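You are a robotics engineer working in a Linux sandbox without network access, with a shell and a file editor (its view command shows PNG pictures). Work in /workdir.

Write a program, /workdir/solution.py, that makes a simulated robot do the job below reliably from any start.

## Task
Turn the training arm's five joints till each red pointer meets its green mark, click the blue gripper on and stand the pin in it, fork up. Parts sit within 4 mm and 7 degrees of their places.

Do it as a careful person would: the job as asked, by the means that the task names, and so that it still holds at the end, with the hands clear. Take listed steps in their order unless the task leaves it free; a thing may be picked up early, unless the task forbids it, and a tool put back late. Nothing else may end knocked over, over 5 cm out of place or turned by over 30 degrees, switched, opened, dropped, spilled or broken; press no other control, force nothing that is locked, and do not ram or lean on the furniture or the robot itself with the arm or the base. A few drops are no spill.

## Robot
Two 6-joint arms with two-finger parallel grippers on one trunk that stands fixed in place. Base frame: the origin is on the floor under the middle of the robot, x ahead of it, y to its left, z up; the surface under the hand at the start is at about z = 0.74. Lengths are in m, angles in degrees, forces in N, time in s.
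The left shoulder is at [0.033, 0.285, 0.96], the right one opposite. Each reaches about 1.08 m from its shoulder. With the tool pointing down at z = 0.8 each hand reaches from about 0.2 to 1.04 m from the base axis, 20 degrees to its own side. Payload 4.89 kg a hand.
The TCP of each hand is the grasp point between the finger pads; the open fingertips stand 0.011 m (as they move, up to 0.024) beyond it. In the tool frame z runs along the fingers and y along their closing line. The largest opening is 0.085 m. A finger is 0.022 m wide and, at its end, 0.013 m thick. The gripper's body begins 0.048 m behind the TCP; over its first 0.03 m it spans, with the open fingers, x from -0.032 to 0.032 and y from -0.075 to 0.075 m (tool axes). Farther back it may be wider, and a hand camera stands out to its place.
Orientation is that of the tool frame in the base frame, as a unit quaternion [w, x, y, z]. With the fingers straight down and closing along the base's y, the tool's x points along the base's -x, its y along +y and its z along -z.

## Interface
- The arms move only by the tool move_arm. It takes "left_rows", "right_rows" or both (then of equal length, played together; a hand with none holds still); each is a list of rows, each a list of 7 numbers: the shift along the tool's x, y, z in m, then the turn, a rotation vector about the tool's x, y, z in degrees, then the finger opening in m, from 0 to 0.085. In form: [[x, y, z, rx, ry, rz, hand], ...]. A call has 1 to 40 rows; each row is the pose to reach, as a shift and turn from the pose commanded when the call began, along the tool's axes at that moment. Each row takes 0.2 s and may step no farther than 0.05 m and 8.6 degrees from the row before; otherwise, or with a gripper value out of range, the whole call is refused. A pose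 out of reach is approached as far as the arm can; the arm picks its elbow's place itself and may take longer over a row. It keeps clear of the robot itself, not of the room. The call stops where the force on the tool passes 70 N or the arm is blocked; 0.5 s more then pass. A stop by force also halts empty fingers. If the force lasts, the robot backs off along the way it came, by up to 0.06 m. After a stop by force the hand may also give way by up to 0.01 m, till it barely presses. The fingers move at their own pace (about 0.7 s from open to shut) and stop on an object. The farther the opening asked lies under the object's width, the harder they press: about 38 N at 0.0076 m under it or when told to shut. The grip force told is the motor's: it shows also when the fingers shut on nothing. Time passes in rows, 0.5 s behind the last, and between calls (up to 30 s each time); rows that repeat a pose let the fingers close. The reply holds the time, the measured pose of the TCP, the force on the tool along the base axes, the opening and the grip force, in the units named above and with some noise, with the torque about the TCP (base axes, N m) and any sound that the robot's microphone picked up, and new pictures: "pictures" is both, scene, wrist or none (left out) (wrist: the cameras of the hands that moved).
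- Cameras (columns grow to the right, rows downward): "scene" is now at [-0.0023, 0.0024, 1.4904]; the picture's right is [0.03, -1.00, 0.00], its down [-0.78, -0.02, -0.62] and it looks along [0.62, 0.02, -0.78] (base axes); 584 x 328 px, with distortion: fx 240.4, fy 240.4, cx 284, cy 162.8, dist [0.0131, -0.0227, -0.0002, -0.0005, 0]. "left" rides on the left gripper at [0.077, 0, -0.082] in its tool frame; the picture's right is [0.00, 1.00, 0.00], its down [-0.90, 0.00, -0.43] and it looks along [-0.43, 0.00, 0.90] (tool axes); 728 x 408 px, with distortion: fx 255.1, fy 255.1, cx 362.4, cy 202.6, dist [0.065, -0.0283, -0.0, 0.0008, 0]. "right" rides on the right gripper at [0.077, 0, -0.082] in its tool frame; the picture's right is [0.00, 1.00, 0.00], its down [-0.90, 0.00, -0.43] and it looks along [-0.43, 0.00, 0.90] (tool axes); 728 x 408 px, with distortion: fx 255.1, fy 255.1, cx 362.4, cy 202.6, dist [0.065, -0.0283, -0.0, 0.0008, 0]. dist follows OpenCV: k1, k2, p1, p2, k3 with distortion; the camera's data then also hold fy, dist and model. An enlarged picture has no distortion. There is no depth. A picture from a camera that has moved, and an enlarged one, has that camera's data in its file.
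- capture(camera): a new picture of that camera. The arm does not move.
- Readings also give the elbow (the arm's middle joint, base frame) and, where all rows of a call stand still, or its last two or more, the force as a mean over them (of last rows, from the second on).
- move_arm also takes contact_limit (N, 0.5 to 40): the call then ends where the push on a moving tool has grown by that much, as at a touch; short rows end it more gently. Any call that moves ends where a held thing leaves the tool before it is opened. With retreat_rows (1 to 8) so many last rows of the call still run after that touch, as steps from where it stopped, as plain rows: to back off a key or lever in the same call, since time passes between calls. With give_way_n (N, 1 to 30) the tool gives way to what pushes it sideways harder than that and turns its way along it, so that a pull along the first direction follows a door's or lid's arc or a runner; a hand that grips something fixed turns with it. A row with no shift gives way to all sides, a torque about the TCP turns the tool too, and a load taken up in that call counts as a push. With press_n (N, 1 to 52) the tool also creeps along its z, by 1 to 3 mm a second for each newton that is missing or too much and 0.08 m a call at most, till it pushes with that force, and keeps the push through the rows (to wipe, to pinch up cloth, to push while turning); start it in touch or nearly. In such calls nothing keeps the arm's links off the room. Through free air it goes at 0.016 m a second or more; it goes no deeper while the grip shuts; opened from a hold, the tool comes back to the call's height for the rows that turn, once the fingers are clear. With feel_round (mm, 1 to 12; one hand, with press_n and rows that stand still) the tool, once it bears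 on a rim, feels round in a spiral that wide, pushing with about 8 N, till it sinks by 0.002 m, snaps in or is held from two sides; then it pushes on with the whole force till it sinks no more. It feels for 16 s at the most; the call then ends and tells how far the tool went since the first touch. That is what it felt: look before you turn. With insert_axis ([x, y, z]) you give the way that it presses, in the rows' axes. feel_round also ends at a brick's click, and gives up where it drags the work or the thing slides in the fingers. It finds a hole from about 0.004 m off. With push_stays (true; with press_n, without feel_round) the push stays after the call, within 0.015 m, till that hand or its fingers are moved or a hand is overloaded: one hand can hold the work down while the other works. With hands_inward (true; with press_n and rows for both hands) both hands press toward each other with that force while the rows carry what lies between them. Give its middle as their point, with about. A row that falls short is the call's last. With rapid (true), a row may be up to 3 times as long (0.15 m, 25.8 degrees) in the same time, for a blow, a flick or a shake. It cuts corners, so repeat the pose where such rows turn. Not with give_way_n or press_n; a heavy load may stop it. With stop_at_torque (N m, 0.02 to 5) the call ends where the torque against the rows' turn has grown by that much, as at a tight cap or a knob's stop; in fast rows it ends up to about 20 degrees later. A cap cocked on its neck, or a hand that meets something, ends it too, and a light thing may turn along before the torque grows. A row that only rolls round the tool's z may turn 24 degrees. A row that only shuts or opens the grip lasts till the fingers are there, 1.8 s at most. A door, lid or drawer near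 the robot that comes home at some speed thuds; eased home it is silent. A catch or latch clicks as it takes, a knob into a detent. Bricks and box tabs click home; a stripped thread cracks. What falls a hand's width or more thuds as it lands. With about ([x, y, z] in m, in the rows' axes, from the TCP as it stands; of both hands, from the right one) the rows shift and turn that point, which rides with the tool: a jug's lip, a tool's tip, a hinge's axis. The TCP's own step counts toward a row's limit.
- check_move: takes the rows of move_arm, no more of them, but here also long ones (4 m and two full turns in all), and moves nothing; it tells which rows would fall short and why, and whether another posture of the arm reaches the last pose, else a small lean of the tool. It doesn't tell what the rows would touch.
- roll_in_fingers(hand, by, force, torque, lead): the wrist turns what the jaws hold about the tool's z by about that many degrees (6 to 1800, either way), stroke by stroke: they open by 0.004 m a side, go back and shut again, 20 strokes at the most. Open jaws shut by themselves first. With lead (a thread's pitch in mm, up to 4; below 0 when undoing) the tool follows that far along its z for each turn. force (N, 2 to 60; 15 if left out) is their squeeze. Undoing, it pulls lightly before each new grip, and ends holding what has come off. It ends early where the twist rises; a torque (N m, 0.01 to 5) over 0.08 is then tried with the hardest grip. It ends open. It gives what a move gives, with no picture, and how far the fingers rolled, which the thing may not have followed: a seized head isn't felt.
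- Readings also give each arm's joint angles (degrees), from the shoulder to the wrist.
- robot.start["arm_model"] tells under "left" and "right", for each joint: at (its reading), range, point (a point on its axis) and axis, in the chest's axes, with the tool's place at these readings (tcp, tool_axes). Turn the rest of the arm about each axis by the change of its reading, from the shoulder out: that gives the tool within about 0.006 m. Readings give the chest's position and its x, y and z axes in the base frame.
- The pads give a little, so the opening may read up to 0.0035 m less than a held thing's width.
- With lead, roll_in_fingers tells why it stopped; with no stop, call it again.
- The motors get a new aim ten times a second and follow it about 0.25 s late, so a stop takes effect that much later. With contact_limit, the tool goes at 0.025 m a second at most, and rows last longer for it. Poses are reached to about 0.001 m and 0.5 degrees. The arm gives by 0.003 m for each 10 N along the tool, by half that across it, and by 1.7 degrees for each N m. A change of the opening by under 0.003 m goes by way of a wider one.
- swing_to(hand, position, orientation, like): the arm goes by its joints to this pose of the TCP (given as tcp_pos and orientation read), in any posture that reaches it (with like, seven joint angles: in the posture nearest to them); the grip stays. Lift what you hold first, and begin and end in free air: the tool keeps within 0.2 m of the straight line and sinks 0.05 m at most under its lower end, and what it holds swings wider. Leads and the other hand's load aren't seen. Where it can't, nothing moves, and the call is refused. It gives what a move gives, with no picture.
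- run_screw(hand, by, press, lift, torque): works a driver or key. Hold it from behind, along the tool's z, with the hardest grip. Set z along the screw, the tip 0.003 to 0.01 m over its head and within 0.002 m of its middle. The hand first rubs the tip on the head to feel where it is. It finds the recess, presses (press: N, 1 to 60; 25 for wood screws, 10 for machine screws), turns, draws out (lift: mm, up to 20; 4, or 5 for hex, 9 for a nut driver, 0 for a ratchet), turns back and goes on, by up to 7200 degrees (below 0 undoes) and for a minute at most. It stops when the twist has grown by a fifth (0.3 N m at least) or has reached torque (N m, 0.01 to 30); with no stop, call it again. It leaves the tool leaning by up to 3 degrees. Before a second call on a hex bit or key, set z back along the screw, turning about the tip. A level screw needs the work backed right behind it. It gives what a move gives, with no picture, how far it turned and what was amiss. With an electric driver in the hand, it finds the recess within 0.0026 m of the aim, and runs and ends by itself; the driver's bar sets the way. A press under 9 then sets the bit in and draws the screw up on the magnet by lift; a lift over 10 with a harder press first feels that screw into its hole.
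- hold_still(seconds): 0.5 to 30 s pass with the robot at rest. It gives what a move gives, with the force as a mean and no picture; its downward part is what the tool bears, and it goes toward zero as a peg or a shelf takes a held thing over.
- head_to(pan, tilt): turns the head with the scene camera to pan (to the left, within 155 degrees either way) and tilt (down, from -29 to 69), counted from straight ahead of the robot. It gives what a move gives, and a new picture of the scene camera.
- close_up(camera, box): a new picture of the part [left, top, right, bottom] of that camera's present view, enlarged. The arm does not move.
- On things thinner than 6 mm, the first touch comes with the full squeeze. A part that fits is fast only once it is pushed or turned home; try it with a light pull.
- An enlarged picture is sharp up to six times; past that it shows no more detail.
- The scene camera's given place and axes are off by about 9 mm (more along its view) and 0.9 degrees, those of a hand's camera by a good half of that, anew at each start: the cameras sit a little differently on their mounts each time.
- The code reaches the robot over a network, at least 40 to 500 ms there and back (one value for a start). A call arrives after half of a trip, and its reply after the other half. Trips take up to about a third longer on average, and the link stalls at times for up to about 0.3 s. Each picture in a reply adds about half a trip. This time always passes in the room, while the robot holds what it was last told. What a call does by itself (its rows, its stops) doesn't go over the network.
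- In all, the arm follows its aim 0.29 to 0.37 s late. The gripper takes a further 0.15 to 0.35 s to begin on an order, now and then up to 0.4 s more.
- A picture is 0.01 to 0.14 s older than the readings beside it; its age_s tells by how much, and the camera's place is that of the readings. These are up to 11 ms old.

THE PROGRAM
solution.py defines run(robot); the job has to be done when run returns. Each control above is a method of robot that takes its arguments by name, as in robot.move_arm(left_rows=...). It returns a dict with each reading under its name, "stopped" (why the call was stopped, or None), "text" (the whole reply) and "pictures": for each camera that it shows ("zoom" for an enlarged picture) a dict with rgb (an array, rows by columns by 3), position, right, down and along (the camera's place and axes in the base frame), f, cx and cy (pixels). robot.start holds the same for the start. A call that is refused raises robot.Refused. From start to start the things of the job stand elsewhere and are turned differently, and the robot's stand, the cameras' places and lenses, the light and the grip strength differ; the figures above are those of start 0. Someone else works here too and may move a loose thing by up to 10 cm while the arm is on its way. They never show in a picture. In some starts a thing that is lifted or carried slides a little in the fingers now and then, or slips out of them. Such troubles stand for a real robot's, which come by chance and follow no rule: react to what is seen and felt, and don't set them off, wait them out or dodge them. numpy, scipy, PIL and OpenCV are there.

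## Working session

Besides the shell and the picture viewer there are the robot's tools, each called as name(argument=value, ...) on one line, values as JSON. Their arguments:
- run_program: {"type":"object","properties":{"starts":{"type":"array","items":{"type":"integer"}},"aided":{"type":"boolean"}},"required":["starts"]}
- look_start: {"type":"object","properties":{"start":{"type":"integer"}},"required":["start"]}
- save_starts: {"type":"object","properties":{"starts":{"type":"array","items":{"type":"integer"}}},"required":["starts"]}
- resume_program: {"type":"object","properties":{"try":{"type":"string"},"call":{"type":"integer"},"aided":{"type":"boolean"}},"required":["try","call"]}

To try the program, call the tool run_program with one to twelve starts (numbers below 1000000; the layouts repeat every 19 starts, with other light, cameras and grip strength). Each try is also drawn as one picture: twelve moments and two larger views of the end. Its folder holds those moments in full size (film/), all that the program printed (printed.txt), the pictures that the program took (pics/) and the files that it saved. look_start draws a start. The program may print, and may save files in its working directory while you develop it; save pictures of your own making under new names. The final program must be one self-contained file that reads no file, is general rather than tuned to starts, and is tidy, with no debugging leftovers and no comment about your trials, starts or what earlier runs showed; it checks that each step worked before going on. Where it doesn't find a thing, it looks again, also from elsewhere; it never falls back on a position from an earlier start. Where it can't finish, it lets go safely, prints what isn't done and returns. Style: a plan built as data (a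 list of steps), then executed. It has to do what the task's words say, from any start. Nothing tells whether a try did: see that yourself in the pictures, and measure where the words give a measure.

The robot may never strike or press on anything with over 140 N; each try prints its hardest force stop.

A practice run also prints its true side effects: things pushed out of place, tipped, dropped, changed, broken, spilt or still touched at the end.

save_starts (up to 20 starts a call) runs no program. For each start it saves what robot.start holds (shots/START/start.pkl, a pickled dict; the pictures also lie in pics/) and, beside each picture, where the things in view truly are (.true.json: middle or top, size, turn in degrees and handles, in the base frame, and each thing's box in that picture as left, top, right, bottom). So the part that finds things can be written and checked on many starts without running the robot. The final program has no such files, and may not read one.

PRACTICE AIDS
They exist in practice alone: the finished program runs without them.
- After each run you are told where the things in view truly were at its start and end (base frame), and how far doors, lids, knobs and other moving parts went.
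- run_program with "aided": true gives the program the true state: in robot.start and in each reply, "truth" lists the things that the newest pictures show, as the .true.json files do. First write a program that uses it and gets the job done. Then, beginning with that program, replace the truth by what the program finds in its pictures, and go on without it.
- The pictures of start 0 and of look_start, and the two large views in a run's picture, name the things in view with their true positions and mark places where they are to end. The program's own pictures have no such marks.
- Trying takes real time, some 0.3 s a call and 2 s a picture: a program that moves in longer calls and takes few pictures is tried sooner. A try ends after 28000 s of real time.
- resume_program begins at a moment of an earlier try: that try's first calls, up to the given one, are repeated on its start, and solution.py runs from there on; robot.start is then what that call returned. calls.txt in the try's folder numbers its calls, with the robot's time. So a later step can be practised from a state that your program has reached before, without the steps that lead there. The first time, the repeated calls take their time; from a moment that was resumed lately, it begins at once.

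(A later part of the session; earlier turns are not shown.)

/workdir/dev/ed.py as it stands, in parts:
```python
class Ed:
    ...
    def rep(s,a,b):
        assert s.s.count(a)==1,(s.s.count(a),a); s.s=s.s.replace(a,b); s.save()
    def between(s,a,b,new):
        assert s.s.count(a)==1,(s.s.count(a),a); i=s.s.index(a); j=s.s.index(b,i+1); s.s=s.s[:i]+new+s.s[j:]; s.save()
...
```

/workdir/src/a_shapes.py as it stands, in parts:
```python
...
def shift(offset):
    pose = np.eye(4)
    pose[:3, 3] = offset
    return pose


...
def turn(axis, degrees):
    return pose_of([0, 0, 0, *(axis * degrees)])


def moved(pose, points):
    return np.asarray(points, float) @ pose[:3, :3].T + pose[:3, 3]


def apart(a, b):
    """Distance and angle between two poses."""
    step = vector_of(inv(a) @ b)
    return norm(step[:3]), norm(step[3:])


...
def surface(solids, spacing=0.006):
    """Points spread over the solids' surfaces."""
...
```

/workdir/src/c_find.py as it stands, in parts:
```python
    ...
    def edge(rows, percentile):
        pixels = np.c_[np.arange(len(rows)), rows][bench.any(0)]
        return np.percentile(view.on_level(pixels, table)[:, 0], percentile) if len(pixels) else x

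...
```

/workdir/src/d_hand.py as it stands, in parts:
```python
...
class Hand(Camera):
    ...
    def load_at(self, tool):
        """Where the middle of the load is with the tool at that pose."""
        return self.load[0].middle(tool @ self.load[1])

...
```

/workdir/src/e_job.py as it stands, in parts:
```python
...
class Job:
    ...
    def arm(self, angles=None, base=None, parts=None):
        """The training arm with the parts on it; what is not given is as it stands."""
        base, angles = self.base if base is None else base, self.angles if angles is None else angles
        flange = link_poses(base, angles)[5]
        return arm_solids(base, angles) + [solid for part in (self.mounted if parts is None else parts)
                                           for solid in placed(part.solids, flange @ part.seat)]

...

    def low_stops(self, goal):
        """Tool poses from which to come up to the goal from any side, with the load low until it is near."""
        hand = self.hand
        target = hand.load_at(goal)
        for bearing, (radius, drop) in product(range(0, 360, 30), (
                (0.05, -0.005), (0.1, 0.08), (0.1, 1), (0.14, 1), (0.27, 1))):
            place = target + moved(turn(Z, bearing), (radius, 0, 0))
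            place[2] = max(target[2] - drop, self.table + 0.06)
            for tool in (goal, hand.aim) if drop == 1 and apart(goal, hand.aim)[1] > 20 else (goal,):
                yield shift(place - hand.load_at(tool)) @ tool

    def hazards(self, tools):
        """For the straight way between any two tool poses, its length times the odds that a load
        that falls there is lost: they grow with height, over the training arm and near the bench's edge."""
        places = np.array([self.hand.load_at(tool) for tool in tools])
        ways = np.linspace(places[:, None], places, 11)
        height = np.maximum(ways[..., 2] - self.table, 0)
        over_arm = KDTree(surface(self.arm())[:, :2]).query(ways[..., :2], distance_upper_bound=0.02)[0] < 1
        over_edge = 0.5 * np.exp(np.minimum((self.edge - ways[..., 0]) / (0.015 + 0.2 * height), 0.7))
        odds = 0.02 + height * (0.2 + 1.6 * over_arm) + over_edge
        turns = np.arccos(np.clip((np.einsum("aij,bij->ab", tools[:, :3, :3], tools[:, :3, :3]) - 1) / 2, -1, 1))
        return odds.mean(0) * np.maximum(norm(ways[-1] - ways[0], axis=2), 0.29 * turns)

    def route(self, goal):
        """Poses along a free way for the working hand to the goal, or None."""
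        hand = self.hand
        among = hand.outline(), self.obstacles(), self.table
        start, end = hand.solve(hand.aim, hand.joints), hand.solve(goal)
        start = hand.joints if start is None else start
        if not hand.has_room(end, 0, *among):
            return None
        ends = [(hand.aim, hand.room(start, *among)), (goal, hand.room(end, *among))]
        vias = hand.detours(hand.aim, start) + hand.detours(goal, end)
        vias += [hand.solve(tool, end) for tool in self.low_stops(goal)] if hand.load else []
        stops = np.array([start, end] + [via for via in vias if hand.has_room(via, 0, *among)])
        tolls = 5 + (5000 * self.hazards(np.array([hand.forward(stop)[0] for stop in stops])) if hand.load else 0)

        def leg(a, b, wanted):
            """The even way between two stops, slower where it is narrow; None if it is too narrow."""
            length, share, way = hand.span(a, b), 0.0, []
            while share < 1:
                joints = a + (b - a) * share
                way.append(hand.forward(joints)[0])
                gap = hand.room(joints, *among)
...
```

```bash
cd /workdir && cat src/a_shapes.py
```

```text
"""Turn the training arm to its marks, click the blue gripper on and stand the pin in it.

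Things are measured by fitting their outlines to the edges in enlarged pictures.
Poses are 4 x 4 matrices in metres; shapes are given in millimetres.
"""
from collections import Counter, namedtuple
from dataclasses import dataclass
from functools import cache
from itertools import islice, product

import cv2
import numpy as np
from numpy.linalg import inv, norm
from scipy.optimize import least_squares
from scipy.sparse.csgraph import dijkstra
from scipy.spatial import KDTree
from scipy.spatial.transform import Rotation


class Stuck(Exception):
    """A step cannot be carried out."""


# ---------------------------------------------------------------- poses

X, Y, Z = np.eye(3)
MM = 0.001


def shift(offset):
    pose = np.eye(4)
    pose[:3, 3] = offset
    return pose


def pose_of(vector):
    """The pose for a shift followed by a rotation vector in degrees."""
    pose = shift(vector[:3])
    pose[:3, :3] = cv2.Rodrigues(np.radians(np.array(vector[3:], float)))[0]
    return pose


def vector_of(pose):
    return np.r_[pose[:3, 3], np.degrees(Rotation.from_matrix(pose[:3, :3]).as_rotvec())]


def turn(axis, degrees):
    return pose_of([0, 0, 0, *(axis * degrees)])


def moved(pose, points):
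    return np.asarray(points, float) @ pose[:3, :3].T + pose[:3, 3]


def apart(a, b):
    """Distance and angle between two poses."""
    step = vector_of(inv(a) @ b)
    return norm(step[:3]), norm(step[3:])


def line(start, end, step=0.02, degrees=5.0):
    """Poses along the straight way from start to end, without the start."""
    way = vector_of(inv(start) @ end)
    count = int(max(1, np.ceil(norm(way[:3]) / step), np.ceil(norm(way[3:]) / degrees)))
    return [start @ pose_of(way * k / count) for k in range(1, count + 1)]


def backed(tool, distance):
    return tool @ shift(-distance * Z)


def tilt_of(tool):
    """Degrees by which a tool leans from pointing straight down."""
    return np.degrees(np.arccos(np.clip(-tool[2, 2], -1, 1)))


DOWN = turn(Y, 180)


def awkwardness(tools):
    """How far tool poses are from the handiest: straight down, with the camera towards the robot."""
    return max(map(tilt_of, tools)) + sum(0.1 * tilt_of(tool) + 0.05 * apart(DOWN, tool)[1] for tool in tools)


# ---------------------------------------------------------------- shapes

# A solid is the unit cylinder or cube under an affine map. `edges` names those that show well:
# "side", "top", "foot" and, only where they stand against the background, "outline".
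# "arch" keeps only those on a cylinder's -x half. `bevel` is the radius to which a cuboid's edges are rounded.
Solid = namedtuple("Solid", "round map edges bevel")


def _solid(is_round, half_x, half_y, low, high, edges, at, bevel=0.0):
    stretch = np.diag([half_x * MM, half_y * MM, (high - low) / 2 * MM, 1])
    return Solid(is_round, shift(np.r_[at, (low + high) / 2] * MM) @ stretch, edges.split(), bevel * MM)


def cylinder(radius, low, high, edges="", at=(0, 0)):
    return _solid(True, radius, radius, low, high, edges, at)


def cuboid(half_x, half_y, low, high, edges="", at=(0, 0), bevel=0.0):
    return _solid(False, half_x, half_y, low, high, edges, at, bevel)


def placed(solids, pose):
    return [solid._replace(map=pose @ solid.map) for solid in solids]


def surface(solids, spacing=0.006):
    """Points spread over the solids' surfaces."""
    clouds = []
    for solid in solids:
        counts = np.ceil(2 * norm(solid.map[:3, :3], axis=0) / spacing).astype(int) + 1
        grid = np.stack(np.meshgrid(*(np.linspace(-1, 1, n) for n in counts)), -1).reshape(-1, 3)
        grid = grid[np.abs(grid).max(1) == 1]
        if solid.round:
            grid[:, :2] *= (np.abs(grid[:, :2]).max(1) / (norm(grid[:, :2], axis=1) + 1e-9))[:, None]
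        clouds.append(moved(solid.map, grid))
    return np.vstack(clouds)


def _housing(radius, dial, height):
    solids = [cylinder(radius, -14, 15, "side"), cylinder(dial, 15, 18.6, "top foot"),
              cylinder(radius - 4, -18, -14)]
    return placed(solids, shift(height * MM * Z) @ turn(Y, 90))


def _hub(radius):
    return placed([cylinder(radius, -16, 15, "side"), cylinder(radius - 4, 15, 20)], turn(Y, 90))


def _prong(x):
    plate = [cylinder(5.5, x - 2, x + 2, "side top foot arch"), cylinder(2.3, x - 2, x + 2, "top foot")]
    return [cuboid(2, 5.5, 52, 62.4, "side", (x, 0))] + placed(plate, shift(0.0624 * Z) @ turn(Y, 90))


# The training arm from the base plate outwards; x of a link runs along its hinge.
LINKS = [
    [cuboid(64.5, 64.5, 0, 8.2, "top"), cylinder(47.9, 8, 20, "top"), cylinder(31, 20, 40),
     cylinder(14, 40, 80)]
    + [cylinder(4.65, 8.2, 13.6, "side outline", at) for at in product((-53, 53), repeat=2)],
    _housing(25, 36.8, 0),
    _hub(23) + [cylinder(14, 0, 120, "side")] + _housing(22, 33.9, 120),
    _hub(20) + [cylinder(12, 0, 120, "side")] + _housing(19, 30.9, 120),
    _hub(17) + [cylinder(12.5, 0, 33, "side"), cylinder(18.5, 33, 36, "top foot"),
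                cylinder(11, 36, 44, "side")],
    [cuboid(10.3, 16.8, 44.1, 57.7, "outline", bevel=1.6), cuboid(6, 6, 58, 67, "outline", bevel=1.1)],
]
JOINTS = ["turret", "shoulder", "elbow", "wrist", "flange"]
SHOULDER_HEIGHT = 0.0959
# Joint angles count from where the pointer meets its mark. The leaflet's first picture
# serves as the first guess at them.
LEAFLET_ANGLES = (-45.0, 60.0, -60.0, 120.0, 90.0)
MARKS = np.zeros(5)


def link_poses(base, angles):
    turret = base @ turn(Z, angles[0] + 180) @ shift(SHOULDER_HEIGHT * Z)
    upper = turret @ shift((0.04, 0, 0)) @ turn(X, angles[1] - 30)
    fore = upper @ shift((0.04, 0, 0.12)) @ turn(X, angles[2] + 150)
    wrist = fore @ shift((0.04, 0, 0.12)) @ turn(X, angles[3] - 120)
    return [base, turret, upper, fore, wrist, wrist @ turn(Z, angles[4])]


def arm_solids(base, angles, links=range(6)):
    poses = link_poses(base, angles)
    return [solid for k in links for solid in placed(LINKS[k], poses[k])]


# How a thing is gripped: its widths across x and y (0 where it is not), the height above which
# the fingertips stay, the leans of the tool from its z, and how far the tips reach past that axis.
Grip = namedtuple("Grip", "widths pinch leans bites")


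@dataclass(eq=False)
class Part:
    name: str
    solids: list
    size: tuple        # of the box round it, which stands on its origin
    seat: np.ndarray   # its place on the flange
    depth: float       # how far it sinks into that
    clicks: bool
    grip: Grip
    rests: list        # the ways it can lie on a table, the usual one first

    def middle(self, pose):
        return moved(pose, self.size[2] / 2 * Z)


GRIPPER = Part(
    "blue gripper",
    [cuboid(20.9, 12.4, 0, 21.8, "outline", bevel=1.3), cuboid(12.25, 10.3, 21.8, 37.3, "side top"),
     cuboid(3.3, 5.8, 21.8, 27.6, "side top", (15.5, 0)),
     cuboid(3.3, 5.8, 21.8, 27.6, "side top", (-15.5, 0)), cylinder(7.8, 37.3, 37.32, "top")],
    (0.0418, 0.0248, 0.0373), shift(0.058 * Z) @ turn(Z, 90), 0.009, True,
    Grip((0.042, 0.025), 0.005, range(-180, 180, 15), (0.014, 0.008, 0.002)),
    [np.eye(4), pose_of([0, 0.015, 0.0122, 90, 0, 0]), pose_of([-0.015, 0, 0.0207, 0, 90, 0]),
     pose_of([0, 0, 0.0373, 180, 0, 0])])
PIN = Part(
    "pin",
    [cylinder(6, 1, 16.5, "side foot"), cylinder(9, 16.9, 20.7, "side top foot"),
     cylinder(6.6, 23, 28, "side"), cylinder(8.8, 30.3, 37.7, "side top foot"),
     cylinder(5.5, 40, 47, "side"), cylinder(8.7, 48.5, 52, "side foot")] + _prong(5.5) + _prong(-5.5),
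    (0.018, 0.018, 0.068), GRIPPER.seat @ shift(0.022 * Z), 0.0155, False,
    Grip((0.018, 0.018), 0.028, range(-90, 91, 15), (0.014, 0.006, 0.003, 0.001)),
    [np.eye(4), pose_of([-0.034, 0, 0.009, 0, 90, 0]) @ turn(Z, 90)])

# Where the training arm is gripped: a link, a frame on that, and the grip in that frame.
Handle = namedtuple("Handle", "link frame grip")
FOREARM_GRIP = Grip((0.024, 0), 0.052, np.r_[-120:-59:7.5, 60:121:7.5], (0.014, 0.009))
FOREARM = [Handle(3, np.eye(4), FOREARM_GRIP),
           Handle(3, shift(0.01 * Z) @ turn(Z, 40), FOREARM_GRIP),
           Handle(4, turn(Y, 90), Grip((0, 0.034), -0.01, range(-75, 76, 15), (0.012,)))]
FLANGE = [Handle(5, np.eye(4), Grip((0.021, 0.034), 0.042, range(-90, 91, 15), (0.014,)))]
CAPPED_FLANGE = [Handle(5, GRIPPER.seat, GRIPPER.grip)]
STROKES = (65, 65, 65, 65, 100)   # the most that each joint is turned with one grip

HOLES = (0, -30, 30)
HOLE_FLOOR = 0.004
BLOCK = [cuboid(49.9, 30, 0, 18, "side top")] + [
    cylinder(6.5, 18, 18.02, "top", (x, 0)) for x in HOLES[1:]]


def fingertip(opening):
    """How far the fingertips stand beyond the TCP."""
    return 0.011 + 0.013 * np.sqrt(max(0.0, 1 - (opening / 0.085) ** 2))


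def finger_solids(opening):
    half, tip = opening / 2 / MM, fingertip(opening) / MM
    return [solid for side in (-1, 1) for solid in (
        cuboid(11, 6.5, tip - 36, tip, at=(0, side * (half + 6.5))),
        cuboid(15, 16, -60, tip - 36, at=(0, side * (half + 16))))]


# The gripper's body, its stem, the hand camera and the plug opposite.
HAND_BODY = [cuboid(32, 75, -90, -48), cuboid(42, 42, -200, -80), cuboid(36, 22, -125, -70, at=(72, 0)),
             cuboid(16, 20, -122, -80, at=(-52, 0))]
BENCH = [(0.2, 0.45, 0.74), (0.2, -0.5, 0.74), (1.05, 0, 0.74), (0.9, 0, 1.0)]
TRUNK = [cuboid(90, 150, 800, 1550)]


Grasp = namedtuple("Grasp", "tool width doubt")


def grasps(grip, twist=0.0):
    """Tool poses in the frame of the gripped thing; narrow and deep ones are least in doubt."""
    for yaw, lean, bite in product((0, 90, 180, 270), grip.leans, grip.bites):
        width = grip.widths[1 - yaw // 90 % 2]
        if width:
            height = grip.pinch + np.abs(turn(Y, lean)[2, [2, 0]]) @ (bite, 0.011)
            tool = shift(height * Z) @ turn(Z, yaw + twist) @ turn(Y, lean) @ DOWN
            yield Grasp(backed(tool, fingertip(width) - bite), width, 400 * width - 3000 * bite)


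def is_lying(pose):
    return abs(pose[2, 2]) < 0.5


def roll_of(pose):
    """By how many degrees a lying thing has rolled from having one of its sides up."""
    return (np.degrees(np.arctan2(pose[2, 1], pose[2, 0])) + 45) % 90 - 45 if is_lying(pose) else 0.0


def is_upright(pose):
    return pose[2, 2] > 0.99


def footprint(part, pose):
    """A frame under the middle of the part as it lies, in the part's own frame, and the part's size along it."""
    middle = shift(part.size[2] / 2 * Z) @ turn(Z, roll_of(pose))
    upward = (pose @ middle)[2, :3]
    order = np.roll(range(3), 2 - np.abs(upward).argmax())
    axes, size = np.eye(4), np.array(part.size)[order]
    axes[:3, :3] = np.eye(3)[:, order] * np.sign(upward[order[2]]) ** np.array([1, 0, 1])
    return middle @ axes @ shift(-size[2] / 2 * Z), size


def part_grasps(part, pose):
    """The part's usual grasps, and makeshift ones across whatever sides of it stand upright."""
    yield from grasps(part.grip, roll_of(pose))
    frame, size = footprint(part, pose)
    for grasp, share in product(grasps(Grip(size.tolist()[:2], 0.003, range(-60, 61, 15), (0.008,))), (0, -0.3, 0.3)):
        aside = np.cross(grasp.tool[:3, 1], Z) * size * share
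        yield Grasp(frame @ shift(aside) @ grasp.tool, grasp.width, grasp.doubt + 60 + 50 * abs(share))
```

```bash
cd /workdir && cat src/b_vision.py src/c_find.py
```

```text
# ---------------------------------------------------------------- fitting shapes to pictures

def _strokes(start, end, size, step):
    """Points along a straight edge, short of its corners, and their direction."""
    start, end = np.array(start, float), np.array(end, float)
    count = max(2, int(norm((end - start) * size) / step))
    margin = min(0.15, 1 / count)
    return start + np.outer(np.linspace(margin, 1 - margin, count), end - start), np.tile(end - start, (count, 1))


def edge_points(solid, eye, step):
    """The edges of a solid that face the eye: points and tangents in its unit coordinates."""
    eye = moved(inv(solid.map), eye)
    size = norm(solid.map[:3, :3], axis=0)
    found = [(np.zeros((0, 3)), np.zeros((0, 3)))]
    if solid.round:
        if "side" in solid.edges and norm(eye[:2]) > 1.05:
            for sign in (-1, 1):
                a = np.arctan2(eye[1], eye[0]) + sign * np.arccos(1 / norm(eye[:2]))
                found.append(_strokes([np.cos(a), np.sin(a), -1], [np.cos(a), np.sin(a), 1], size, step))
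        a = np.linspace(0, 2 * np.pi, max(12, int(2 * np.pi * size[0] / step)), endpoint=False)
        ring = np.c_[np.cos(a), np.sin(a), 0 * a]
        wall = ring @ eye > 1
        for name, end in (("top", 1), ("foot", -1)):
            face = eye[2] * end > 1
            seen = (wall | face) & (name in solid.edges) | (wall ^ face) & ("outline" in solid.edges)
            found.append((ring[seen] + end * Z, np.cross(Z, ring[seen])))
        if "arch" in solid.edges:
            found = [(points[points[:, 0] < 0], tangents[points[:, 0] < 0]) for points, tangents in found]
    else:
        core = 1 - solid.bevel / size
        for axis, u, v in product(range(3), (-1, 1), (-1, 1)):
            signs, along = np.roll([0.0, u, v], axis), np.eye(3)[axis] * core
            faces = np.sum(signs * eye > core)
            name = ("foot", "side", "top")[int(signs[2]) + 1]
            if faces and name in solid.edges or faces == 1 and "outline" in solid.edges:
                across = np.abs(np.cross(along, (eye - signs * core) * size))
                middle = signs * (core + (1 - core) * across / norm(across))
                found.append(_strokes(middle - along, middle + along, size, step))
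    return np.vstack([f[0] for f in found]), np.vstack([f[1] for f in found])


def in_the_way(points, eye, solids):
    """The indices of the solids that may lie between the eye and the points."""
    maps = np.array([solid.map for solid in solids])
    radii, towards = norm(maps[:, :3, :3], axis=(1, 2)), maps[:, :3, 3] - eye
    rays = (points - eye) / norm(points - eye, axis=1, keepdims=True)
    ahead = np.max(rays @ towards.T, axis=0, initial=0)
    return np.flatnonzero((towards ** 2).sum(1) - ahead ** 2 < radii ** 2)


def hidden(points, eye, solids, owners=-1):
    """Which points lie behind a solid other than their owner."""
    behind = np.zeros(len(points), bool)
    length = norm(points - eye, axis=1)
    for index in in_the_way(points, eye, solids):
        solid = solids[index]
        unit = inv(solid.map)
        origin, rays = moved(unit, eye), (points - eye) @ unit[:3, :3].T + 1e-12
        first, second = (-1 - origin) / rays, (1 - origin) / rays
        enter, leave = np.minimum(first, second), np.maximum(first, second)
        if solid.round:
            a, b = (rays[:, :2] ** 2).sum(1), rays[:, :2] @ origin[:2]
            root = np.sqrt(np.maximum(b * b - a * (origin[:2] @ origin[:2] - 1), 0))
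            enter[:, :2], leave[:, :2] = ((-b - root) / a)[:, None], ((-b + root) / a)[:, None]
        enter, leave = enter.max(1), leave.min(1)
        behind |= (enter < leave) & (leave > 0) & (enter < 1 - 0.0004 / length) & (owners != index)
    return behind


def camera_pose(picture):
    pose = shift(picture["position"])
    pose[:3, :3] = Rotation.from_matrix(
        np.column_stack([picture[axis] for axis in ("right", "down", "along")])).as_matrix()
    return pose


Edges = namedtuple("Edges", "owner unit pixel normal scale")


class View:
    """An enlarged picture. `mount` corrects its camera's given pose; `cover` are solids in the way."""

    def __init__(self, picture, mount, cover=()):
        self.rgb = np.ascontiguousarray(picture["rgb"])
        self.focal, self.centre = picture["f"], np.array([picture["cx"], picture["cy"]]) - 0.5
        self.given, self.cover = camera_pose(picture), list(cover)
        self.pose = self.given @ pose_of(mount)
        self.tones = np.sqrt(self.rgb.astype(np.float32) * 255)
        self.soft = cv2.GaussianBlur(self.tones, (0, 0), 0.9)
        self.flows = {}

    def pixels(self, points):
        local = (points - self.pose[:3, 3]) @ self.pose[:3, :3]
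        return local[..., :2] / np.maximum(local[..., 2:], 1e-3) * self.focal + self.centre

    def scale(self, points):
        """Pixels per metre at the points."""
        return self.focal / np.maximum((points - self.pose[:3, 3]) @ self.pose[:3, 2], 1e-3)

    def on_level(self, pixels, height):
        """Where the rays through the pixels meet a level plane."""
        flat = (np.asarray(pixels, float) - self.centre) / self.focal
        rays = flat @ self.pose[:3, :2].T + self.pose[:3, 2]
        return self.pose[:3, 3] + rays * (height - self.pose[2, 3]) / np.minimum(rays[..., 2:], -1e-3)

    def inside(self, pixels):
        return ((pixels > 4) & (pixels < np.array(self.rgb.shape[1::-1]) - 5)).all(-1)

    def edges(self, solids, step):
        """The solids' edges as they would show in this picture."""
        eye = self.pose[:3, 3]
        found = {k: edge_points(solid, eye, step) for k, solid in enumerate(solids) if solid.edges}
        owner = np.concatenate([np.full(len(points), k) for k, (points, _) in found.items()])
        unit, tangent = map(np.vstack, zip(*found.values()))
        points = on_solids(solids, owner, unit)
        pixel = self.pixels(points)
        along = self.pixels(on_solids(solids, owner, unit + 0.01 * tangent)) - pixel
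        normal = along[:, ::-1] * (-1, 1) / (norm(along, axis=1, keepdims=True) + 1e-12)
        seen = self.inside(pixel) & ~hidden(points, eye, solids + self.cover, owner)
        return Edges(owner[seen], unit[seen], pixel[seen], normal[seen], self.scale(points)[seen])

    def nearest(self, edges, reach):
        """For each edge point, the offset in pixels to the likeliest edge in the picture, and its weight."""
        reach = np.maximum(reach * edges.scale, 2.0)[:, None]
        steps = np.arange(-np.ceil(reach.max()) - 2, np.ceil(reach.max()) + 3)
        across = edges.pixel[:, None] + steps[:, None] * edges.normal[:, None]
        along = (edges.normal[:, ::-1] * (1, -1))[:, None]
        profile = sum(sampled(self.soft, across + k * along) for k in (-2, 0, 2)) / 3
        slope = norm(profile[:, 2:] - profile[:, :-2], axis=2)
        before, at, after = slope[:, :-2], slope[:, 1:-1], slope[:, 2:]
        offset = steps[2:-2] + 0.5 * (before - after) / np.minimum(before - 2 * at + after, -1e-6)
        peak = (at >= before) & (at > after) & (at > 6) & (np.abs(offset) < reach)
        merit = np.where(peak, np.sqrt(at) * np.exp(-(steps[2:-2] / reach) ** 2), 0)
        best = np.arange(len(merit)), merit.argmax(1)
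        return np.where(peak, offset, 0)[best], np.where(peak, np.minimum(at / 25, 1), 0)[best]

    def flow(self, blur):
        """The direction of the picture's edges as a doubled angle, of length 1 where they are clear."""
        if blur not in self.flows:
            soft = cv2.GaussianBlur(self.tones, (0, 0), 0.8 * blur + 0.5)
            gx, gy = (cv2.Sobel(soft, -1, *order) * blur / 4 for order in ((1, 0), (0, 1)))
            xx, yy, xy = (gx * gx).sum(2), (gy * gy).sum(2), (gx * gy).sum(2)
            self.flows[blur] = np.dstack([xx - yy, 2 * xy]) / (xx + yy + 15 ** 2)[..., None]
        return self.flows[blur]

    def best_slide(self, edges, span, grain):
        """The slide in pixels, within span, that lays the edges best on the picture's, and its score."""
        if len(edges.pixel) < 10:
            return np.zeros(2), 0.0
        scale = np.median(edges.scale)
        blur = max(1, int(grain * scale))
        steps = np.arange(-int(span * scale / blur), int(span * scale / blur) + 1) * float(blur)
        slides = np.stack(np.meshgrid(steps, steps), -1).reshape(-1, 2)
        some = np.linspace(0, len(edges.pixel) - 1, min(len(edges.pixel), 250)).astype(int)
        nx, ny = edges.normal[some].T
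        flow = sampled(self.flow(blur), edges.pixel[some, None] + slides, cv2.BORDER_CONSTANT)
        scores = np.einsum("psk,kp->s", flow, np.array([nx * nx - ny * ny, 2 * nx * ny])) / len(some)
        return slides[scores.argmax()], float(scores.max())


def sampled(image, pixels, border=cv2.BORDER_REPLICATE):
    return cv2.remap(image, pixels.astype(np.float32), None, cv2.INTER_LINEAR, borderMode=border)


def on_solids(solids, owner, unit):
    maps = np.array([solid.map for solid in solids])[owner]
    return np.einsum("nij,nj->ni", maps[:, :3, :3], unit) + maps[:, :3, 3]


FINE = (0.003, 0.002, 0.0015, 0.001, 0.0007)
WIDER = (0.006, 0.004) + FINE
WIDEST = (0.01,) + WIDER


def fit(model, spread, views, spans=(), reaches=FINE, step=0.002):
    """The changes, of about the given spread, with which model(changes) matches the views best.

    The model returns solids and may move the views' cameras. Each of the spans first
    slides the whole outline by up to that far; the reaches then bound the search per point.
    """
    spread = np.array(spread, float)
    free = np.flatnonzero(spread)
    changes = np.zeros(len(spread))
    for span, reach in [(span, 0.003) for span in spans] + [(0, reach) for reach in reaches]:
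        solids = model(changes)
        matches = []
        for view in views:
            edges = view.edges(solids, step)
            if len(edges.pixel):
                if span:
                    edges = edges._replace(pixel=edges.pixel + view.best_slide(edges, span, span / 20)[0])
                offset, weight = view.nearest(edges, reach)
                matches.append((view, edges, edges.pixel + offset[:, None] * edges.normal, weight))
        if not matches:
            break

        def misses(trial):
            shapes = model(trial)
            return np.concatenate([
                ((view.pixels(on_solids(shapes, e.owner, e.unit)) - target) * e.normal).sum(1) / e.scale
                for view, e, target, _ in matches])

        miss, strength = misses(changes), np.concatenate([match[3] for match in matches])
        slopes = np.column_stack([misses(changes + nudge) - miss for nudge in np.diag(spread / 1000)[free]]) * 1000
        prior, move = changes[free] / spread[free], np.zeros(len(free))
        for _ in range(6):
            weight = strength / (1 + ((miss + slopes @ move) / (span / 2 or reach / 3)) ** 2) ** 2 / MM ** 2
            move = -np.linalg.solve(slopes.T @ (slopes * weight[:, None]) + np.eye(len(free)),
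                                    slopes.T @ (weight * miss) + prior)
        changes[free] += move * spread[free]
    model(changes)
    return changes


def support(solids, views, others=(), least=0.0):
    """The share of the solids' visible edges that the pictures bear out; low if they hardly show.

    At the least, that share of all their edges counts as visible.
    """
    hits, count = [], 0
    for view in views:
        edges = view.edges(solids + unlined(others), 0.0015)
        count += least and sum(len(edge_points(solid, view.pose[:3, 3], 0.0015)[0]) for solid in solids)
        if len(edges.pixel):
            offset, weight = view.nearest(edges, 0.001)
            hits += list((weight > 0) & (np.abs(offset) < np.maximum(0.0005 * edges.scale, 0.8)))
    return sum(hits) / (max(len(hits), least * count) + 10)


def unlined(solids):
    """The solids as mere cover, with no edges to match."""
    return [solid._replace(edges=[]) for solid in solids]


# ---------------------------------------------------------------- finding things

BENCH_GREEN = (0.345, 0.44, 0.365)


def colour_mask(view, colour):
    """The pixels of that colour in a wide view, with the colours balanced on the green of the bench."""
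    rgb = cv2.GaussianBlur(view.rgb.astype(np.float32), (0, 0), 0.6)
    green = rgb[..., 1] ** 2 / (rgb[..., 0] * rgb[..., 2] + 400)
    rgb *= BENCH_GREEN / np.median(rgb[green >= np.percentile(green, 80)], axis=0)
    hue, saturation, value = cv2.split(cv2.cvtColor(rgb, cv2.COLOR_RGB2HSV))
    bench = (2 * rgb[..., 1] > 1.09 * (rgb[..., 0] + rgb[..., 2])) & (hue > 70) & (hue < 180)
    return {"orange": (hue > 5) & (hue < 42) & (saturation > 0.38),
            "blue": (hue > 192) & (hue < 250) & (saturation > 0.35),
            "black": ~bench & (saturation < 0.4) & (value < 0.33), "bench": bench}[colour]


def silhouette(view, solids, height):
    """The pixels in which the solids hide the level at that height, and a rim round them."""
    rows, columns = view.rgb.shape[:2]
    pixels = np.stack(np.meshgrid(np.arange(0, columns, 2), np.arange(0, rows, 2)), -1)
    mask = hidden(view.on_level(pixels.reshape(-1, 2), height), view.pose[:3, 3], solids)
    return cv2.dilate(cv2.resize(mask.reshape(pixels.shape[:2]).astype(np.uint8), (columns, rows)), np.ones((5, 5))) > 0


def spots(view, colour, height, least, most):
    """Where patches of that colour and about that size lie, if they are at that height."""
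    mask = cv2.morphologyEx(colour_mask(view, colour).astype(np.uint8), cv2.MORPH_CLOSE, np.ones((3, 3)))
    _, _, stats, centres = cv2.connectedComponentsWithStats(mask)
    places = view.on_level(centres[1:], height)
    sizes = np.sqrt(stats[1:, cv2.CC_STAT_AREA]) / view.scale(places)
    return places[(sizes > least) & (sizes < most)]


def specks(view, height, known):
    """Places on a level where something small and full of corners lies amid the green, the loneliest first."""
    span = int(0.03 * view.scale(view.on_level(view.centre, height)))
    red, green, blue = cv2.split(view.soft)
    free = (~silhouette(view, known + view.cover, height - 0.01)).astype(np.float32)
    window = (3 * span, 3 * span)
    share = cv2.blur(free * (green > np.maximum(red, blue) + 3), window) / (cv2.blur(free, window) + 0.02)
    gx, gy = (cv2.Sobel(green, -1, *order) * free for order in ((1, 0), (0, 1)))
    xx, yy, xy = (cv2.GaussianBlur(term, (0, 0), span / 2) for term in (gx * gx, gy * gy, gx * gy))
    corners = (xx + yy - np.hypot(xx - yy, 2 * xy)) * free * (share > 0.5)
    rows, columns = np.nonzero((corners == cv2.dilate(corners, np.ones((2 * span, 2 * span)))) & (corners > 150))
    return view.on_level(np.c_[columns, rows][np.argsort(-share[rows, columns])], height)


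def changes_since(before, now, height, known):
    """Places on a level where two pictures from one place differ, the clearest first."""
    pixels = np.stack(np.meshgrid(*map(np.arange, now.rgb.shape[1::-1])), -1)
    then = sampled(before.soft, before.pixels(now.on_level(pixels, height)))
    then *= np.median(now.soft / (then + 1), (0, 1))
    near = np.ones((3, 3))
    gap = np.maximum(now.soft - cv2.dilate(then, near), cv2.erode(then, near) - now.soft).max(2)
    gap = cv2.GaussianBlur(np.clip(gap, 0, 30) * ~silhouette(now, known, height - 0.01), (0, 0), 4)
    rows, columns = np.nonzero((gap == cv2.dilate(gap, np.ones((25, 25)))) & (gap > 3))
    return now.on_level(np.c_[columns, rows][np.argsort(-gap[rows, columns])], height)


def likeliest(view, solids, poses, span, others=(), steps=12):
    """The poses, each slid on its level by up to span, in so many steps, to suit the picture; the best first."""
    rated = []
    for pose in poses:
        edges = view.edges(placed(solids, pose) + unlined(others), 1.5 * span / steps)
        slide, score = view.best_slide(edges, span, span / steps)
        foot = pose[:3, 3]
        rated.append((score, shift(view.on_level(view.pixels(foot) + slide, foot[2]) - foot) @ pose))
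    return [pose for score, pose in sorted(rated, key=lambda pair: -pair[0]) if score > 0]


def fitted(solids, pose, views, spread, others=(), frame=None, **options):
    """The pose that suits the views best. The spread applies along and about the frame's axes."""
    frame = shift(pose[:3, 3]) if frame is None else frame

    def changed(changes):
        return frame @ pose_of(changes) @ inv(frame) @ pose

    return changed(fit(lambda changes: placed(solids, changed(changes)) + unlined(others), spread, views,
                       step=0.001, **options))


ON_LEVEL = (0.004, 0.004, 0, 0, 0, 6)
FAINT, FAIR, SURE = 0.28, 0.48, 0.6   # shares of a thing's edges that show
IN_SIGHT = 0.5                        # the share of a part's edges that should not be hidden


def best_of(solids, poses, views, others, least=0.0):
    """The pose that the views bear out best, and how well."""
    matches = [(pose, support(placed(solids, pose), views, others, least)) for pose in poses]
    return max(matches, key=lambda match: match[1], default=(None, 0.0))


def rolled(pose, views, others, most, step):
    """The pin's pose turned about its own axis, by up to about `most` degrees, to suit the views."""
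    poses = [fitted(PIN.solids, pose @ turn(Z, roll), views, (0, 0, 0, 0, 0, 0.7 * step), others, pose)
             for roll in sorted(range(-most, most + 1, step), key=abs)]
    return best_of(PIN.solids, poses, views, others)[0]


def best_match(view, solids, poses, span, others=()):
    """The best pose on the level near one of the given, and how well the picture bears it out.

    A lying pin gleams in streaks that mislead a coarse search, and may have rolled any way.
    """
    tricky = solids is PIN.solids and is_lying(poses[0])
    poses = likeliest(view, solids, poses, span, others, 25 if tricky else 12)[:3 + len(poses) // 12]
    if tricky:
        poses = likeliest(view, solids, poses, 0.6 * span, others, 24)
    poses = [fitted(solids, pose, [view], ON_LEVEL, others) for pose in poses]
    if tricky and poses:
        poses.append(rolled(best_of(solids, poses, [view], others, IN_SIGHT)[0], [view], others, 90, 30))
        poses.append(fitted(solids, poses[-1], [view], ON_LEVEL, others))
    return best_of(solids, poses, [view], others, IN_SIGHT)


def propped(part, pose, views, others):
    """The pose refitted in height and tilt too, as the part may rest on the edge of something."""
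    middle = shift(part.middle(pose))
    for _ in range(2):
        pose = fitted(part.solids, pose, views, (0.002, 0.002, 0.004, 5, 5, 5), others, middle, reaches=WIDER)
    return pose


def in_fingers(part, tool, held, view, others):
    """The pose of a part that was last known at `held` in the tool's frame, and how well it shows.

    The less the picture bears that out, the farther the part is thought to have slid.
    """
    def refit(pose, spread=(0.0007, 0.0004, 0.0004, 0.3, 0.1, 0.3), **options):
        return fitted(part.solids, pose, [view], spread, others, tool, **options)

    def snug(poses, roll):
        pose = best_of(part.solids, poses, [view], others, IN_SIGHT)[0]
        pose = refit(rolled(pose, [view], others, roll, 10)) if part is PIN else pose
        return best_of(part.solids, [pose], [view], others, IN_SIGHT)

    pose, share = snug([refit(tool @ held)], 20)
    for enough, tip, span, roll in ((0.76, 12, 0.006, 20), (SURE, 42, 0.016, 90)):
        if share < enough:
            slid, better = snug([refit(tool @ turn(Y, angle) @ held, (0.002, 0.0004, 0.004, 0.5, 4, 0.5), spans=(span,))
                                 for angle in range(-tip, tip + 1, 6)], roll)
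            if better > share + 0.08:
                pose, share = slid, better
    return pose, share


def fallen(part, view, spot, span, others):
    """The part's likeliest pose near the spot, whichever way up it is, and how well it shows."""
    matches = [best_match(view, part.solids, turned_about(spot, rest, step=6 if is_lying(rest) else 12), span, others)
               for rest in part.rests]
    return max(matches, key=lambda match: match[1])


def turned_about(place, rest=np.eye(4), whole=360, step=12):
    return [shift(place) @ turn(Z, yaw) @ rest for yaw in range(0, whole, step)]


def arm_guesses(view, table):
    """Poses of the training arm's base, taking each orange patch for its shoulder's cap."""
    cap = moved(link_poses(np.eye(4), LEAFLET_ANGLES)[2], (0.02, 0, 0))
    return [shift(spot) @ turn(Z, yaw) @ shift(-cap)
            for spot in spots(view, "orange", table + cap[2], 0.008, 0.05) for yaw in range(-36, 37, 6)]


def leaflet_walls(view, bench, table, known):
    """Points on upright walls over and behind the lower edges of tall, bright things such as the leaflets."""
    light = cv2.blur(view.rgb.mean(2), (3, 3))
    rows, columns = np.nonzero(((bench[5:-3] > bench[4:-4]) & (light[:-8] > 1.15 * light[8:]))[:, ::4])
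    feet = view.on_level(np.c_[4 * columns, rows + 5], table)
    feet = feet[~hidden(feet, view.pose[:3, 3], known)]
    walls = feet[:, None] + np.outer(np.arange(0, 0.3, 0.015), Z)
    if len(walls):
        walls = walls[sampled(bench, view.pixels(walls[:, 1:12])).mean(1) < 0.1]
    in_a_row = (norm(walls[:, None, 0] - walls[:, 0], axis=2) < 0.05).sum(1) > 4
    behind = [walls[in_a_row][::3, ::2] + depth * X for depth in (0.06, 0.12, 0.18)]
    return np.vstack([wall.reshape(-1, 3) for wall in [walls[in_a_row]] + behind])


def surroundings(view, base, known):
    """Points on the leaflets and on a wall along the far edge of the bench, and the x of its near edge."""
    bench, (x, _, table) = cv2.medianBlur(colour_mask(view, "bench").astype(np.uint8), 5), base[:3, 3]

    def edge(rows, percentile):
        pixels = np.c_[np.arange(len(rows)), rows][bench.any(0)]
        return np.percentile(view.on_level(pixels, table)[:, 0], percentile) if len(pixels) else x

    far = max(edge(bench.argmax(0), 70), x + 0.3) - 0.01
    near = np.clip(edge(len(bench) - bench[::-1].argmax(0), 40), x - 0.4, x - 0.2)
    back_wall = list(product([far], np.arange(-0.7, 0.9, 0.03), table + np.arange(0, 0.6, 0.03)))
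    return np.vstack([leaflet_walls(view, bench, table, known), back_wall]), near
```

```bash
cd /workdir && cat dev/dry.py dev/plotpaths.py dev/drops.py; nproc
```

```text
"""Dry run of the planner: no robot, perfect sight."""
exec(open('dev/lib.py').read())
import time
OUT=[];PATHS=[];BASE=[0]
def follow(h,poses,**k):
    for a,b in zip([h.aim]+list(poses),poses):
        d,an=apart(a,b); assert d<0.05 and an<8.6,(d,an)
    for p in list(poses[::5])+[poses[-1]]:
        q=h.solve(p,h.joints); assert q is not None; h.joints=q
    if h.load and len(poses)>3:
        P=np.array([h.load[0].middle(p@h.load[1]) for p in poses])
        if P[:,2].max()>0.9 and np.ptp(P,axis=0).max()>0.08: OUT.append('[%d rows, %d high, z%.2f x%.2f]'%(len(P),(P[:,2]>0.89).sum(),P[:,2].max()-0.74,P[:,0].min()-BASE[0][0])); PATHS.append(P-(*BASE[0],0.74))
    h.aim=h.pose=poses[-1]; h.rowcount=getattr(h,'rowcount',0)+len(poses); return True
Hand.allowed=lambda *a:True
Hand.follow=follow; Hand.pause=lambda h,*a:None; Hand.view=lambda h,*a:None; Head.view=Hand.view; Head.face=lambda *a:None
def setf(h,o): h.opening=o; h.width=o if o>0 else h.expect
Hand.set_fingers=setf
_ci=Job.close_in
def ci(j,tool,w):
    j.hand.expect=w; OUT.append(f"{j.hand.name[0]}{tilt_of(tool):.0f}/{w*1000:.0f}"); return _ci(j,tool,w)
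Job.close_in=ci
Job.felt_angles=lambda j,l,h,g:g
Job.fit_arm=lambda j,c,*a,**k:(j.base,j.angles,c.mount)
Job.confirm_angles=Job.sits=Job.shows=lambda *a:True
Job.look_at_load=lambda *a:True
Job.look_again=lambda j,part,pose,v:pose
def insert(j):
    h=j.hand; part=h.load[0]; seat=j.bring(j.seats(part),part.depth+0.02); h.follow(line(h.aim,h.carrying(seat))); OUT.append('>%.0f|'%tilt_of(h.aim))
    j.let_go(); j.mounted.append(part); j.unread=5
Job.insert=insert
_sb=Job.stand_before
def sb(j,*a):
    r=_sb(j,*a)
    if not r: OUT.append('NOVIEW%s'%(a[1:],))
    return r
Job.stand_before=sb
print=lambda *a,_p=print,**k:_p(*a,**k) if k else OUT.append(a[0])
def dry(n,gp=None,pp=None,joints=True,mounted=()):
    j,t=fakejob(n); BASE[0]=BASES[n]; OUT.clear(); t0=time.time()
    P={GRIPPER.name:gp if gp is not None else shift((*t['blue gripper']['centre'][:2],0.7393))@turn(Z,t['blue gripper']['yaw']),
       PIN.name:pp if pp is not None else shift((*t['sample clevis pin']['centre'][:2],0.7433))@turn(Z,t['sample clevis pin']['yaw'])}
    def find(part):
        j.park(); j.loose['block']=placed(BLOCK,shift((*t['sample clevis pin']['centre'][:2],0.7393))@turn(Z,t['sample clevis pin']['yaw']-24))
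        if part is GRIPPER: j.loose[PIN.name]=placed(PIN.solids,P[PIN.name])
        j.loose[part.name]=placed(part.solids,P[part.name])
        return P[part.name]
    j.find=find
    lg=j.let_go
    def let_go():
        if j.hand.load:
            P[j.hand.load[0].name]=q=shift(0.002*Z)@j.hand.pose@j.hand.load[1]
            if q[2,3]<0.8: OUT.append('ASIDE%s%.0f'%(q[:2,3].round(2),q[2,2]))
        lg()
    j.let_go=let_go
    j.clear_view(); j.use(j.hands[0]); j.park()
    if not joints: j.angles=MARKS.copy(); j.mounted=list(mounted)
    left=execute([s for s in PLAN[3:] if joints or s.check],j)
    return not left,' '.join(OUT)+f' rows {sum(getattr(h,"rowcount",0) for h in j.hands)} {time.time()-t0:.0f}s'
if __name__=='__main__':
    for n in map(int,sys.argv[1:]): PATHS.clear(); print(n,*dry(n),flush=True); pickle.dump(PATHS,open(f'/tmp/paths_{n}.pkl','wb'))
exec(open('/workdir/dev/lib.py').read())
top=np.full((600,600,3),255,np.uint8); side=top.copy(); front=top.copy()
T=lambda P:np.c_[300-P[:,1]*900,350-P[:,0]*900].astype(np.int32)
S=lambda P:np.c_[300-P[:,1]*900,500-P[:,2]*1200].astype(np.int32)
A=surface(arm_solids(np.eye(4),MARKS),0.004)
for im,f in((top,T),(side,S)):
    for p in f(A): cv2.circle(im,tuple(map(int,p)),1,(170,170,170),-1)
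cv2.line(top,(0,575),(600,575),(0,0,0))
for n in sys.argv[1:]:
    for P in pickle.load(open(f'/tmp/paths_{n}.pkl','rb')):
        col=(200,0,0) if P[-1,2]<0.26 else (0,0,200)
        for im,f in((top,T),(side,S)): cv2.polylines(im,[f(P)],False,col,1,cv2.LINE_AA)
        for p,q in zip(T(P),P):
            if q[2]>0.15: cv2.circle(top,tuple(map(int,p)),2,col,-1)
cv2.imwrite('/tmp/a.png',np.hstack([top,side]))

# ======================= test: let the part fall on the way, several times a try
DROPS = {'blue gripper': 2, 'pin': 3}
class Dropped(Exception): pass
RNG = [None]
_bring = Job.bring
def bring(j, targets, height):
    h = j.hand; name = h.load[0].name
    if targets[0][2, 3] < 0.85 or not DROPS[name]: return _bring(j, targets, height)
    if RNG[0] is None: RNG[0] = np.random.default_rng(int(h.pose[0, 3] * 1e6))
    def follow(poses, **k):
        DROPS[name] -= 1
        n = RNG[0].integers(1, len(poses))
        Hand.follow(h, poses[:n], **k)
        log('DROP', name, n, 'of', len(poses), 'at', v6(h.pose @ h.load[1])[:3] - v6(j.base)[:3])
        h.opening = min(0.085, h.width + 0.01); h.load = None
        Hand.follow(h, poses[n:n + 4]); raise Dropped
    h.follow = follow
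    try: return _bring(j, targets, height)
    finally: del h.follow
Job.bring = bring
_mount = Job.mount
def mount(j, part):
    try: _mount(j, part)
    except Dropped: j.recover()
Job.mount = mount
PLAN = [s._replace(runs=25) if s.runs == 12 else s for s in PLAN]
MOST_SETBACKS = 4
2
```

```bash
cd /workdir && export OMP_NUM_THREADS=1 && python3 - <<'EOF'
exec(open('/workdir/dev/ed.py').read())
e=Ed('src/e_job.py')
e.between('    def low_stops(self, goal):','    def route(self, goal):','''    def low_stops(self, goal):
        """Tool poses from which to come up to the goal from any side, with the load low until it is near."""
        hand = self.hand
        target = hand.load_at(goal)
        for bearing, (radius, drop) in product(range(0, 360, 45), (
                (0.05, -0.005), (0.08, 0.04), (0.085, 1), (0.12, 0.1), (0.12, 1), (0.17, 1))):
            place = target + moved(turn(Z, bearing), (radius, 0, 0))
            place[2] = max(target[2] - drop, self.table + 0.065)
            for tool in (goal, hand.aim) if drop == 1 and apart(goal, hand.aim)[1] > 20 else (goal,):
                yield shift(place - hand.load_at(tool)) @ tool

    def hazards(self, tools):
        """For the straight way between any two tool poses, its length times the harm of dropping the load there.

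        That grows with the height, over the training arm and near the bench's edge.
        """
        places = np.array([self.hand.load_at(tool) for tool in tools])
        ways = np.linspace(places[:, None], places, 11)
        height, inside = ways[..., 2] - self.table, np.maximum(ways[..., 0] - self.edge, 0)
        over_arm = KDTree(surface(self.arm())[:, :2]).query(ways[..., :2], distance_upper_bound=0.035)[0] < 1
        harm = (0.002 + height ** 2) * (1 + 3 * over_arm + 4 * np.exp(-inside / 0.05)) + 0.1 * np.exp(-inside / 0.02)
        turns = np.arccos(np.clip((np.einsum("aij,bij->ab", tools[:, :3, :3], tools[:, :3, :3]) - 1) / 2, -1, 1))
        return harm.mean(0) * np.maximum(norm(ways[-1] - ways[0], axis=2), 0.29 * turns)

''')
e.rep('5000 * self.hazards','20000 * self.hazards')
EOF
./build.sh && grep -n "edge" dev/lib.py; time (seq 0 18 | timeout 560 xargs -P 2 -n 1 python3 dev/dry.py | cut -c1-260) && python3 dev/plotpaths.py $(seq 0 18)
```

```text
1780 solution.py
7:def draw(view,solids,step=0.002,col=(0,255,255),im=None,k=1,all_edges=False):
9:    if all_edges: solids=[s._replace(edges=['side','top','foot']) for s in solids]
10:    e=view.edges(solids,step)
30:    j=Job(Fake(n)); j.base=shift((*BASES[n],0.7393)); t=truth(n); j.edge=j.base[0,3]-0.25
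1 True r7/24 r30/24 r30/24 r30/34 r30/34 r0/21 r15/42 [36 rows, 10 high, z0.25 x-0.12] >15| r0/18 [18 rows, 11 high, z0.29 x-0.12] >0| rows 915 17s
0 True r7/24 r30/24 r30/24 r30/34 r30/34 r0/21 r0/25 [27 rows, 9 high, z0.25 x-0.20] >0| r15/18 [16 rows, 13 high, z0.29 x-0.17] >15| rows 920 21s
2 True r7/24 r30/24 r30/24 r30/34 r30/34 r0/21 r30/42 [28 rows, 10 high, z0.25 x-0.12] >30| r0/18 [15 rows, 11 high, z0.29 x-0.12] >0| rows 936 20s
3 True r7/24 r30/24 r30/24 r30/34 r30/34 r0/21 r15/42 [37 rows, 10 high, z0.25 x-0.20] >15| l0/18 [14 rows, 11 high, z0.30 x-0.12] >0| rows 928 24s
4 True r0/24 r30/24 r30/24 r30/34 r30/34 r0/21 r0/25 [35 rows, 9 high, z0.25 x-0.20] >0| NOVIEW(0.27, 20, 8) l0/18 [15 rows, 11 high, z0.29 x-0.12] >0| rows 973 21s
5 True r7/24 r30/24 r30/24 r30/34 r30/34 r0/21 r30/42 [50 rows, 37 high, z0.33 x-0.12] >30| l0/18 [19 rows, 10 high, z0.30 x-0.14] >0| rows 987 33s
6 True r0/25 ASIDE[ 0.36 -0.31]1 r7/24 r30/24 r30/24 r30/34 r30/34 r0/21 r0/25 [40 rows, 10 high, z0.25 x-0.20] >0| r0/18 [14 rows, 11 high, z0.29 x-0.12] >0| rows 947 39s
7 True r7/24 r30/24 r30/24 r30/34 r30/34 r0/21 r15/25 [39 rows, 10 high, z0.25 x-0.24] >15| r0/18 [20 rows, 11 high, z0.29 x-0.15] >0| rows 911 24s
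8 True r0/24 r30/24 r30/24 r30/34 r30/34 r0/21 r15/42 [19 rows, 9 high, z0.25 x-0.17] >15| NOVIEW(0.27, 20, 8) l0/18 [23 rows, 10 high, z0.30 x-0.12] >0| rows 931 19s
9 True r7/24 r30/24 r30/24 r30/34 r30/34 r0/21 r0/42 [23 rows, 9 high, z0.25 x-0.20] >0| r0/18 [19 rows, 12 high, z0.29 x-0.12] >0| rows 913 19s
11 True r7/24 r30/24 r30/24 r30/34 r30/34 r0/21 r0/25 [40 rows, 9 high, z0.25 x-0.20] >0| r0/18 [15 rows, 12 high, z0.29 x-0.12] >0| rows 895 22s
10 True r7/24 r30/24 r30/24 r30/34 r30/34 r0/21 r0/25 [43 rows, 36 high, z0.25 x-0.12] >0| r0/18 [14 rows, 11 high, z0.29 x-0.12] >0| rows 879 30s
12 True r7/24 r30/24 r30/24 r30/34 r30/34 r0/21 r0/25 [44 rows, 9 high, z0.25 x-0.24] >0| l0/18 [16 rows, 13 high, z0.30 x-0.12] >0| rows 948 23s
13 True r7/24 r30/24 r30/24 r30/34 r30/34 r0/21 r30/25 [19 rows, 12 high, z0.24 x-0.17] >30| r0/18 [14 rows, 11 high, z0.29 x-0.12] >0| rows 924 20s
14 True r7/24 r30/24 r30/24 r30/34 r30/34 r0/21 r15/42 [38 rows, 9 high, z0.25 x-0.20] >15| r0/18 [14 rows, 11 high, z0.29 x-0.12] >0| rows 916 20s
15 True r7/24 r30/24 r30/24 r30/34 r30/34 r0/21 l30/42 [12 rows, 9 high, z0.25 x-0.18] >30| l0/18 [16 rows, 12 high, z0.29 x-0.12] >0| rows 937 21s
16 True r7/24 r30/24 r30/24 r30/34 r30/34 r0/21 r15/42 [14 rows, 9 high, z0.25 x-0.18] >15| r0/18 [15 rows, 11 high, z0.29 x-0.12] >0| rows 875 22s
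17 True r7/24 r30/24 r30/24 r30/34 r30/34 r0/21 r0/25 [27 rows, 9 high, z0.25 x-0.20] >0| r0/18 [27 rows, 12 high, z0.29 x-0.12] >0| rows 899 26s
18 True r7/24 r30/24 r30/24 r30/34 r30/34 r0/21 r30/42 [30 rows, 10 high, z0.25 x-0.18] >30| r0/18 [18 rows, 11 high, z0.29 x-0.12] >0| rows 894 23s
real	3m58.014s
user	7m31.148s
sys	0m1.489s
```

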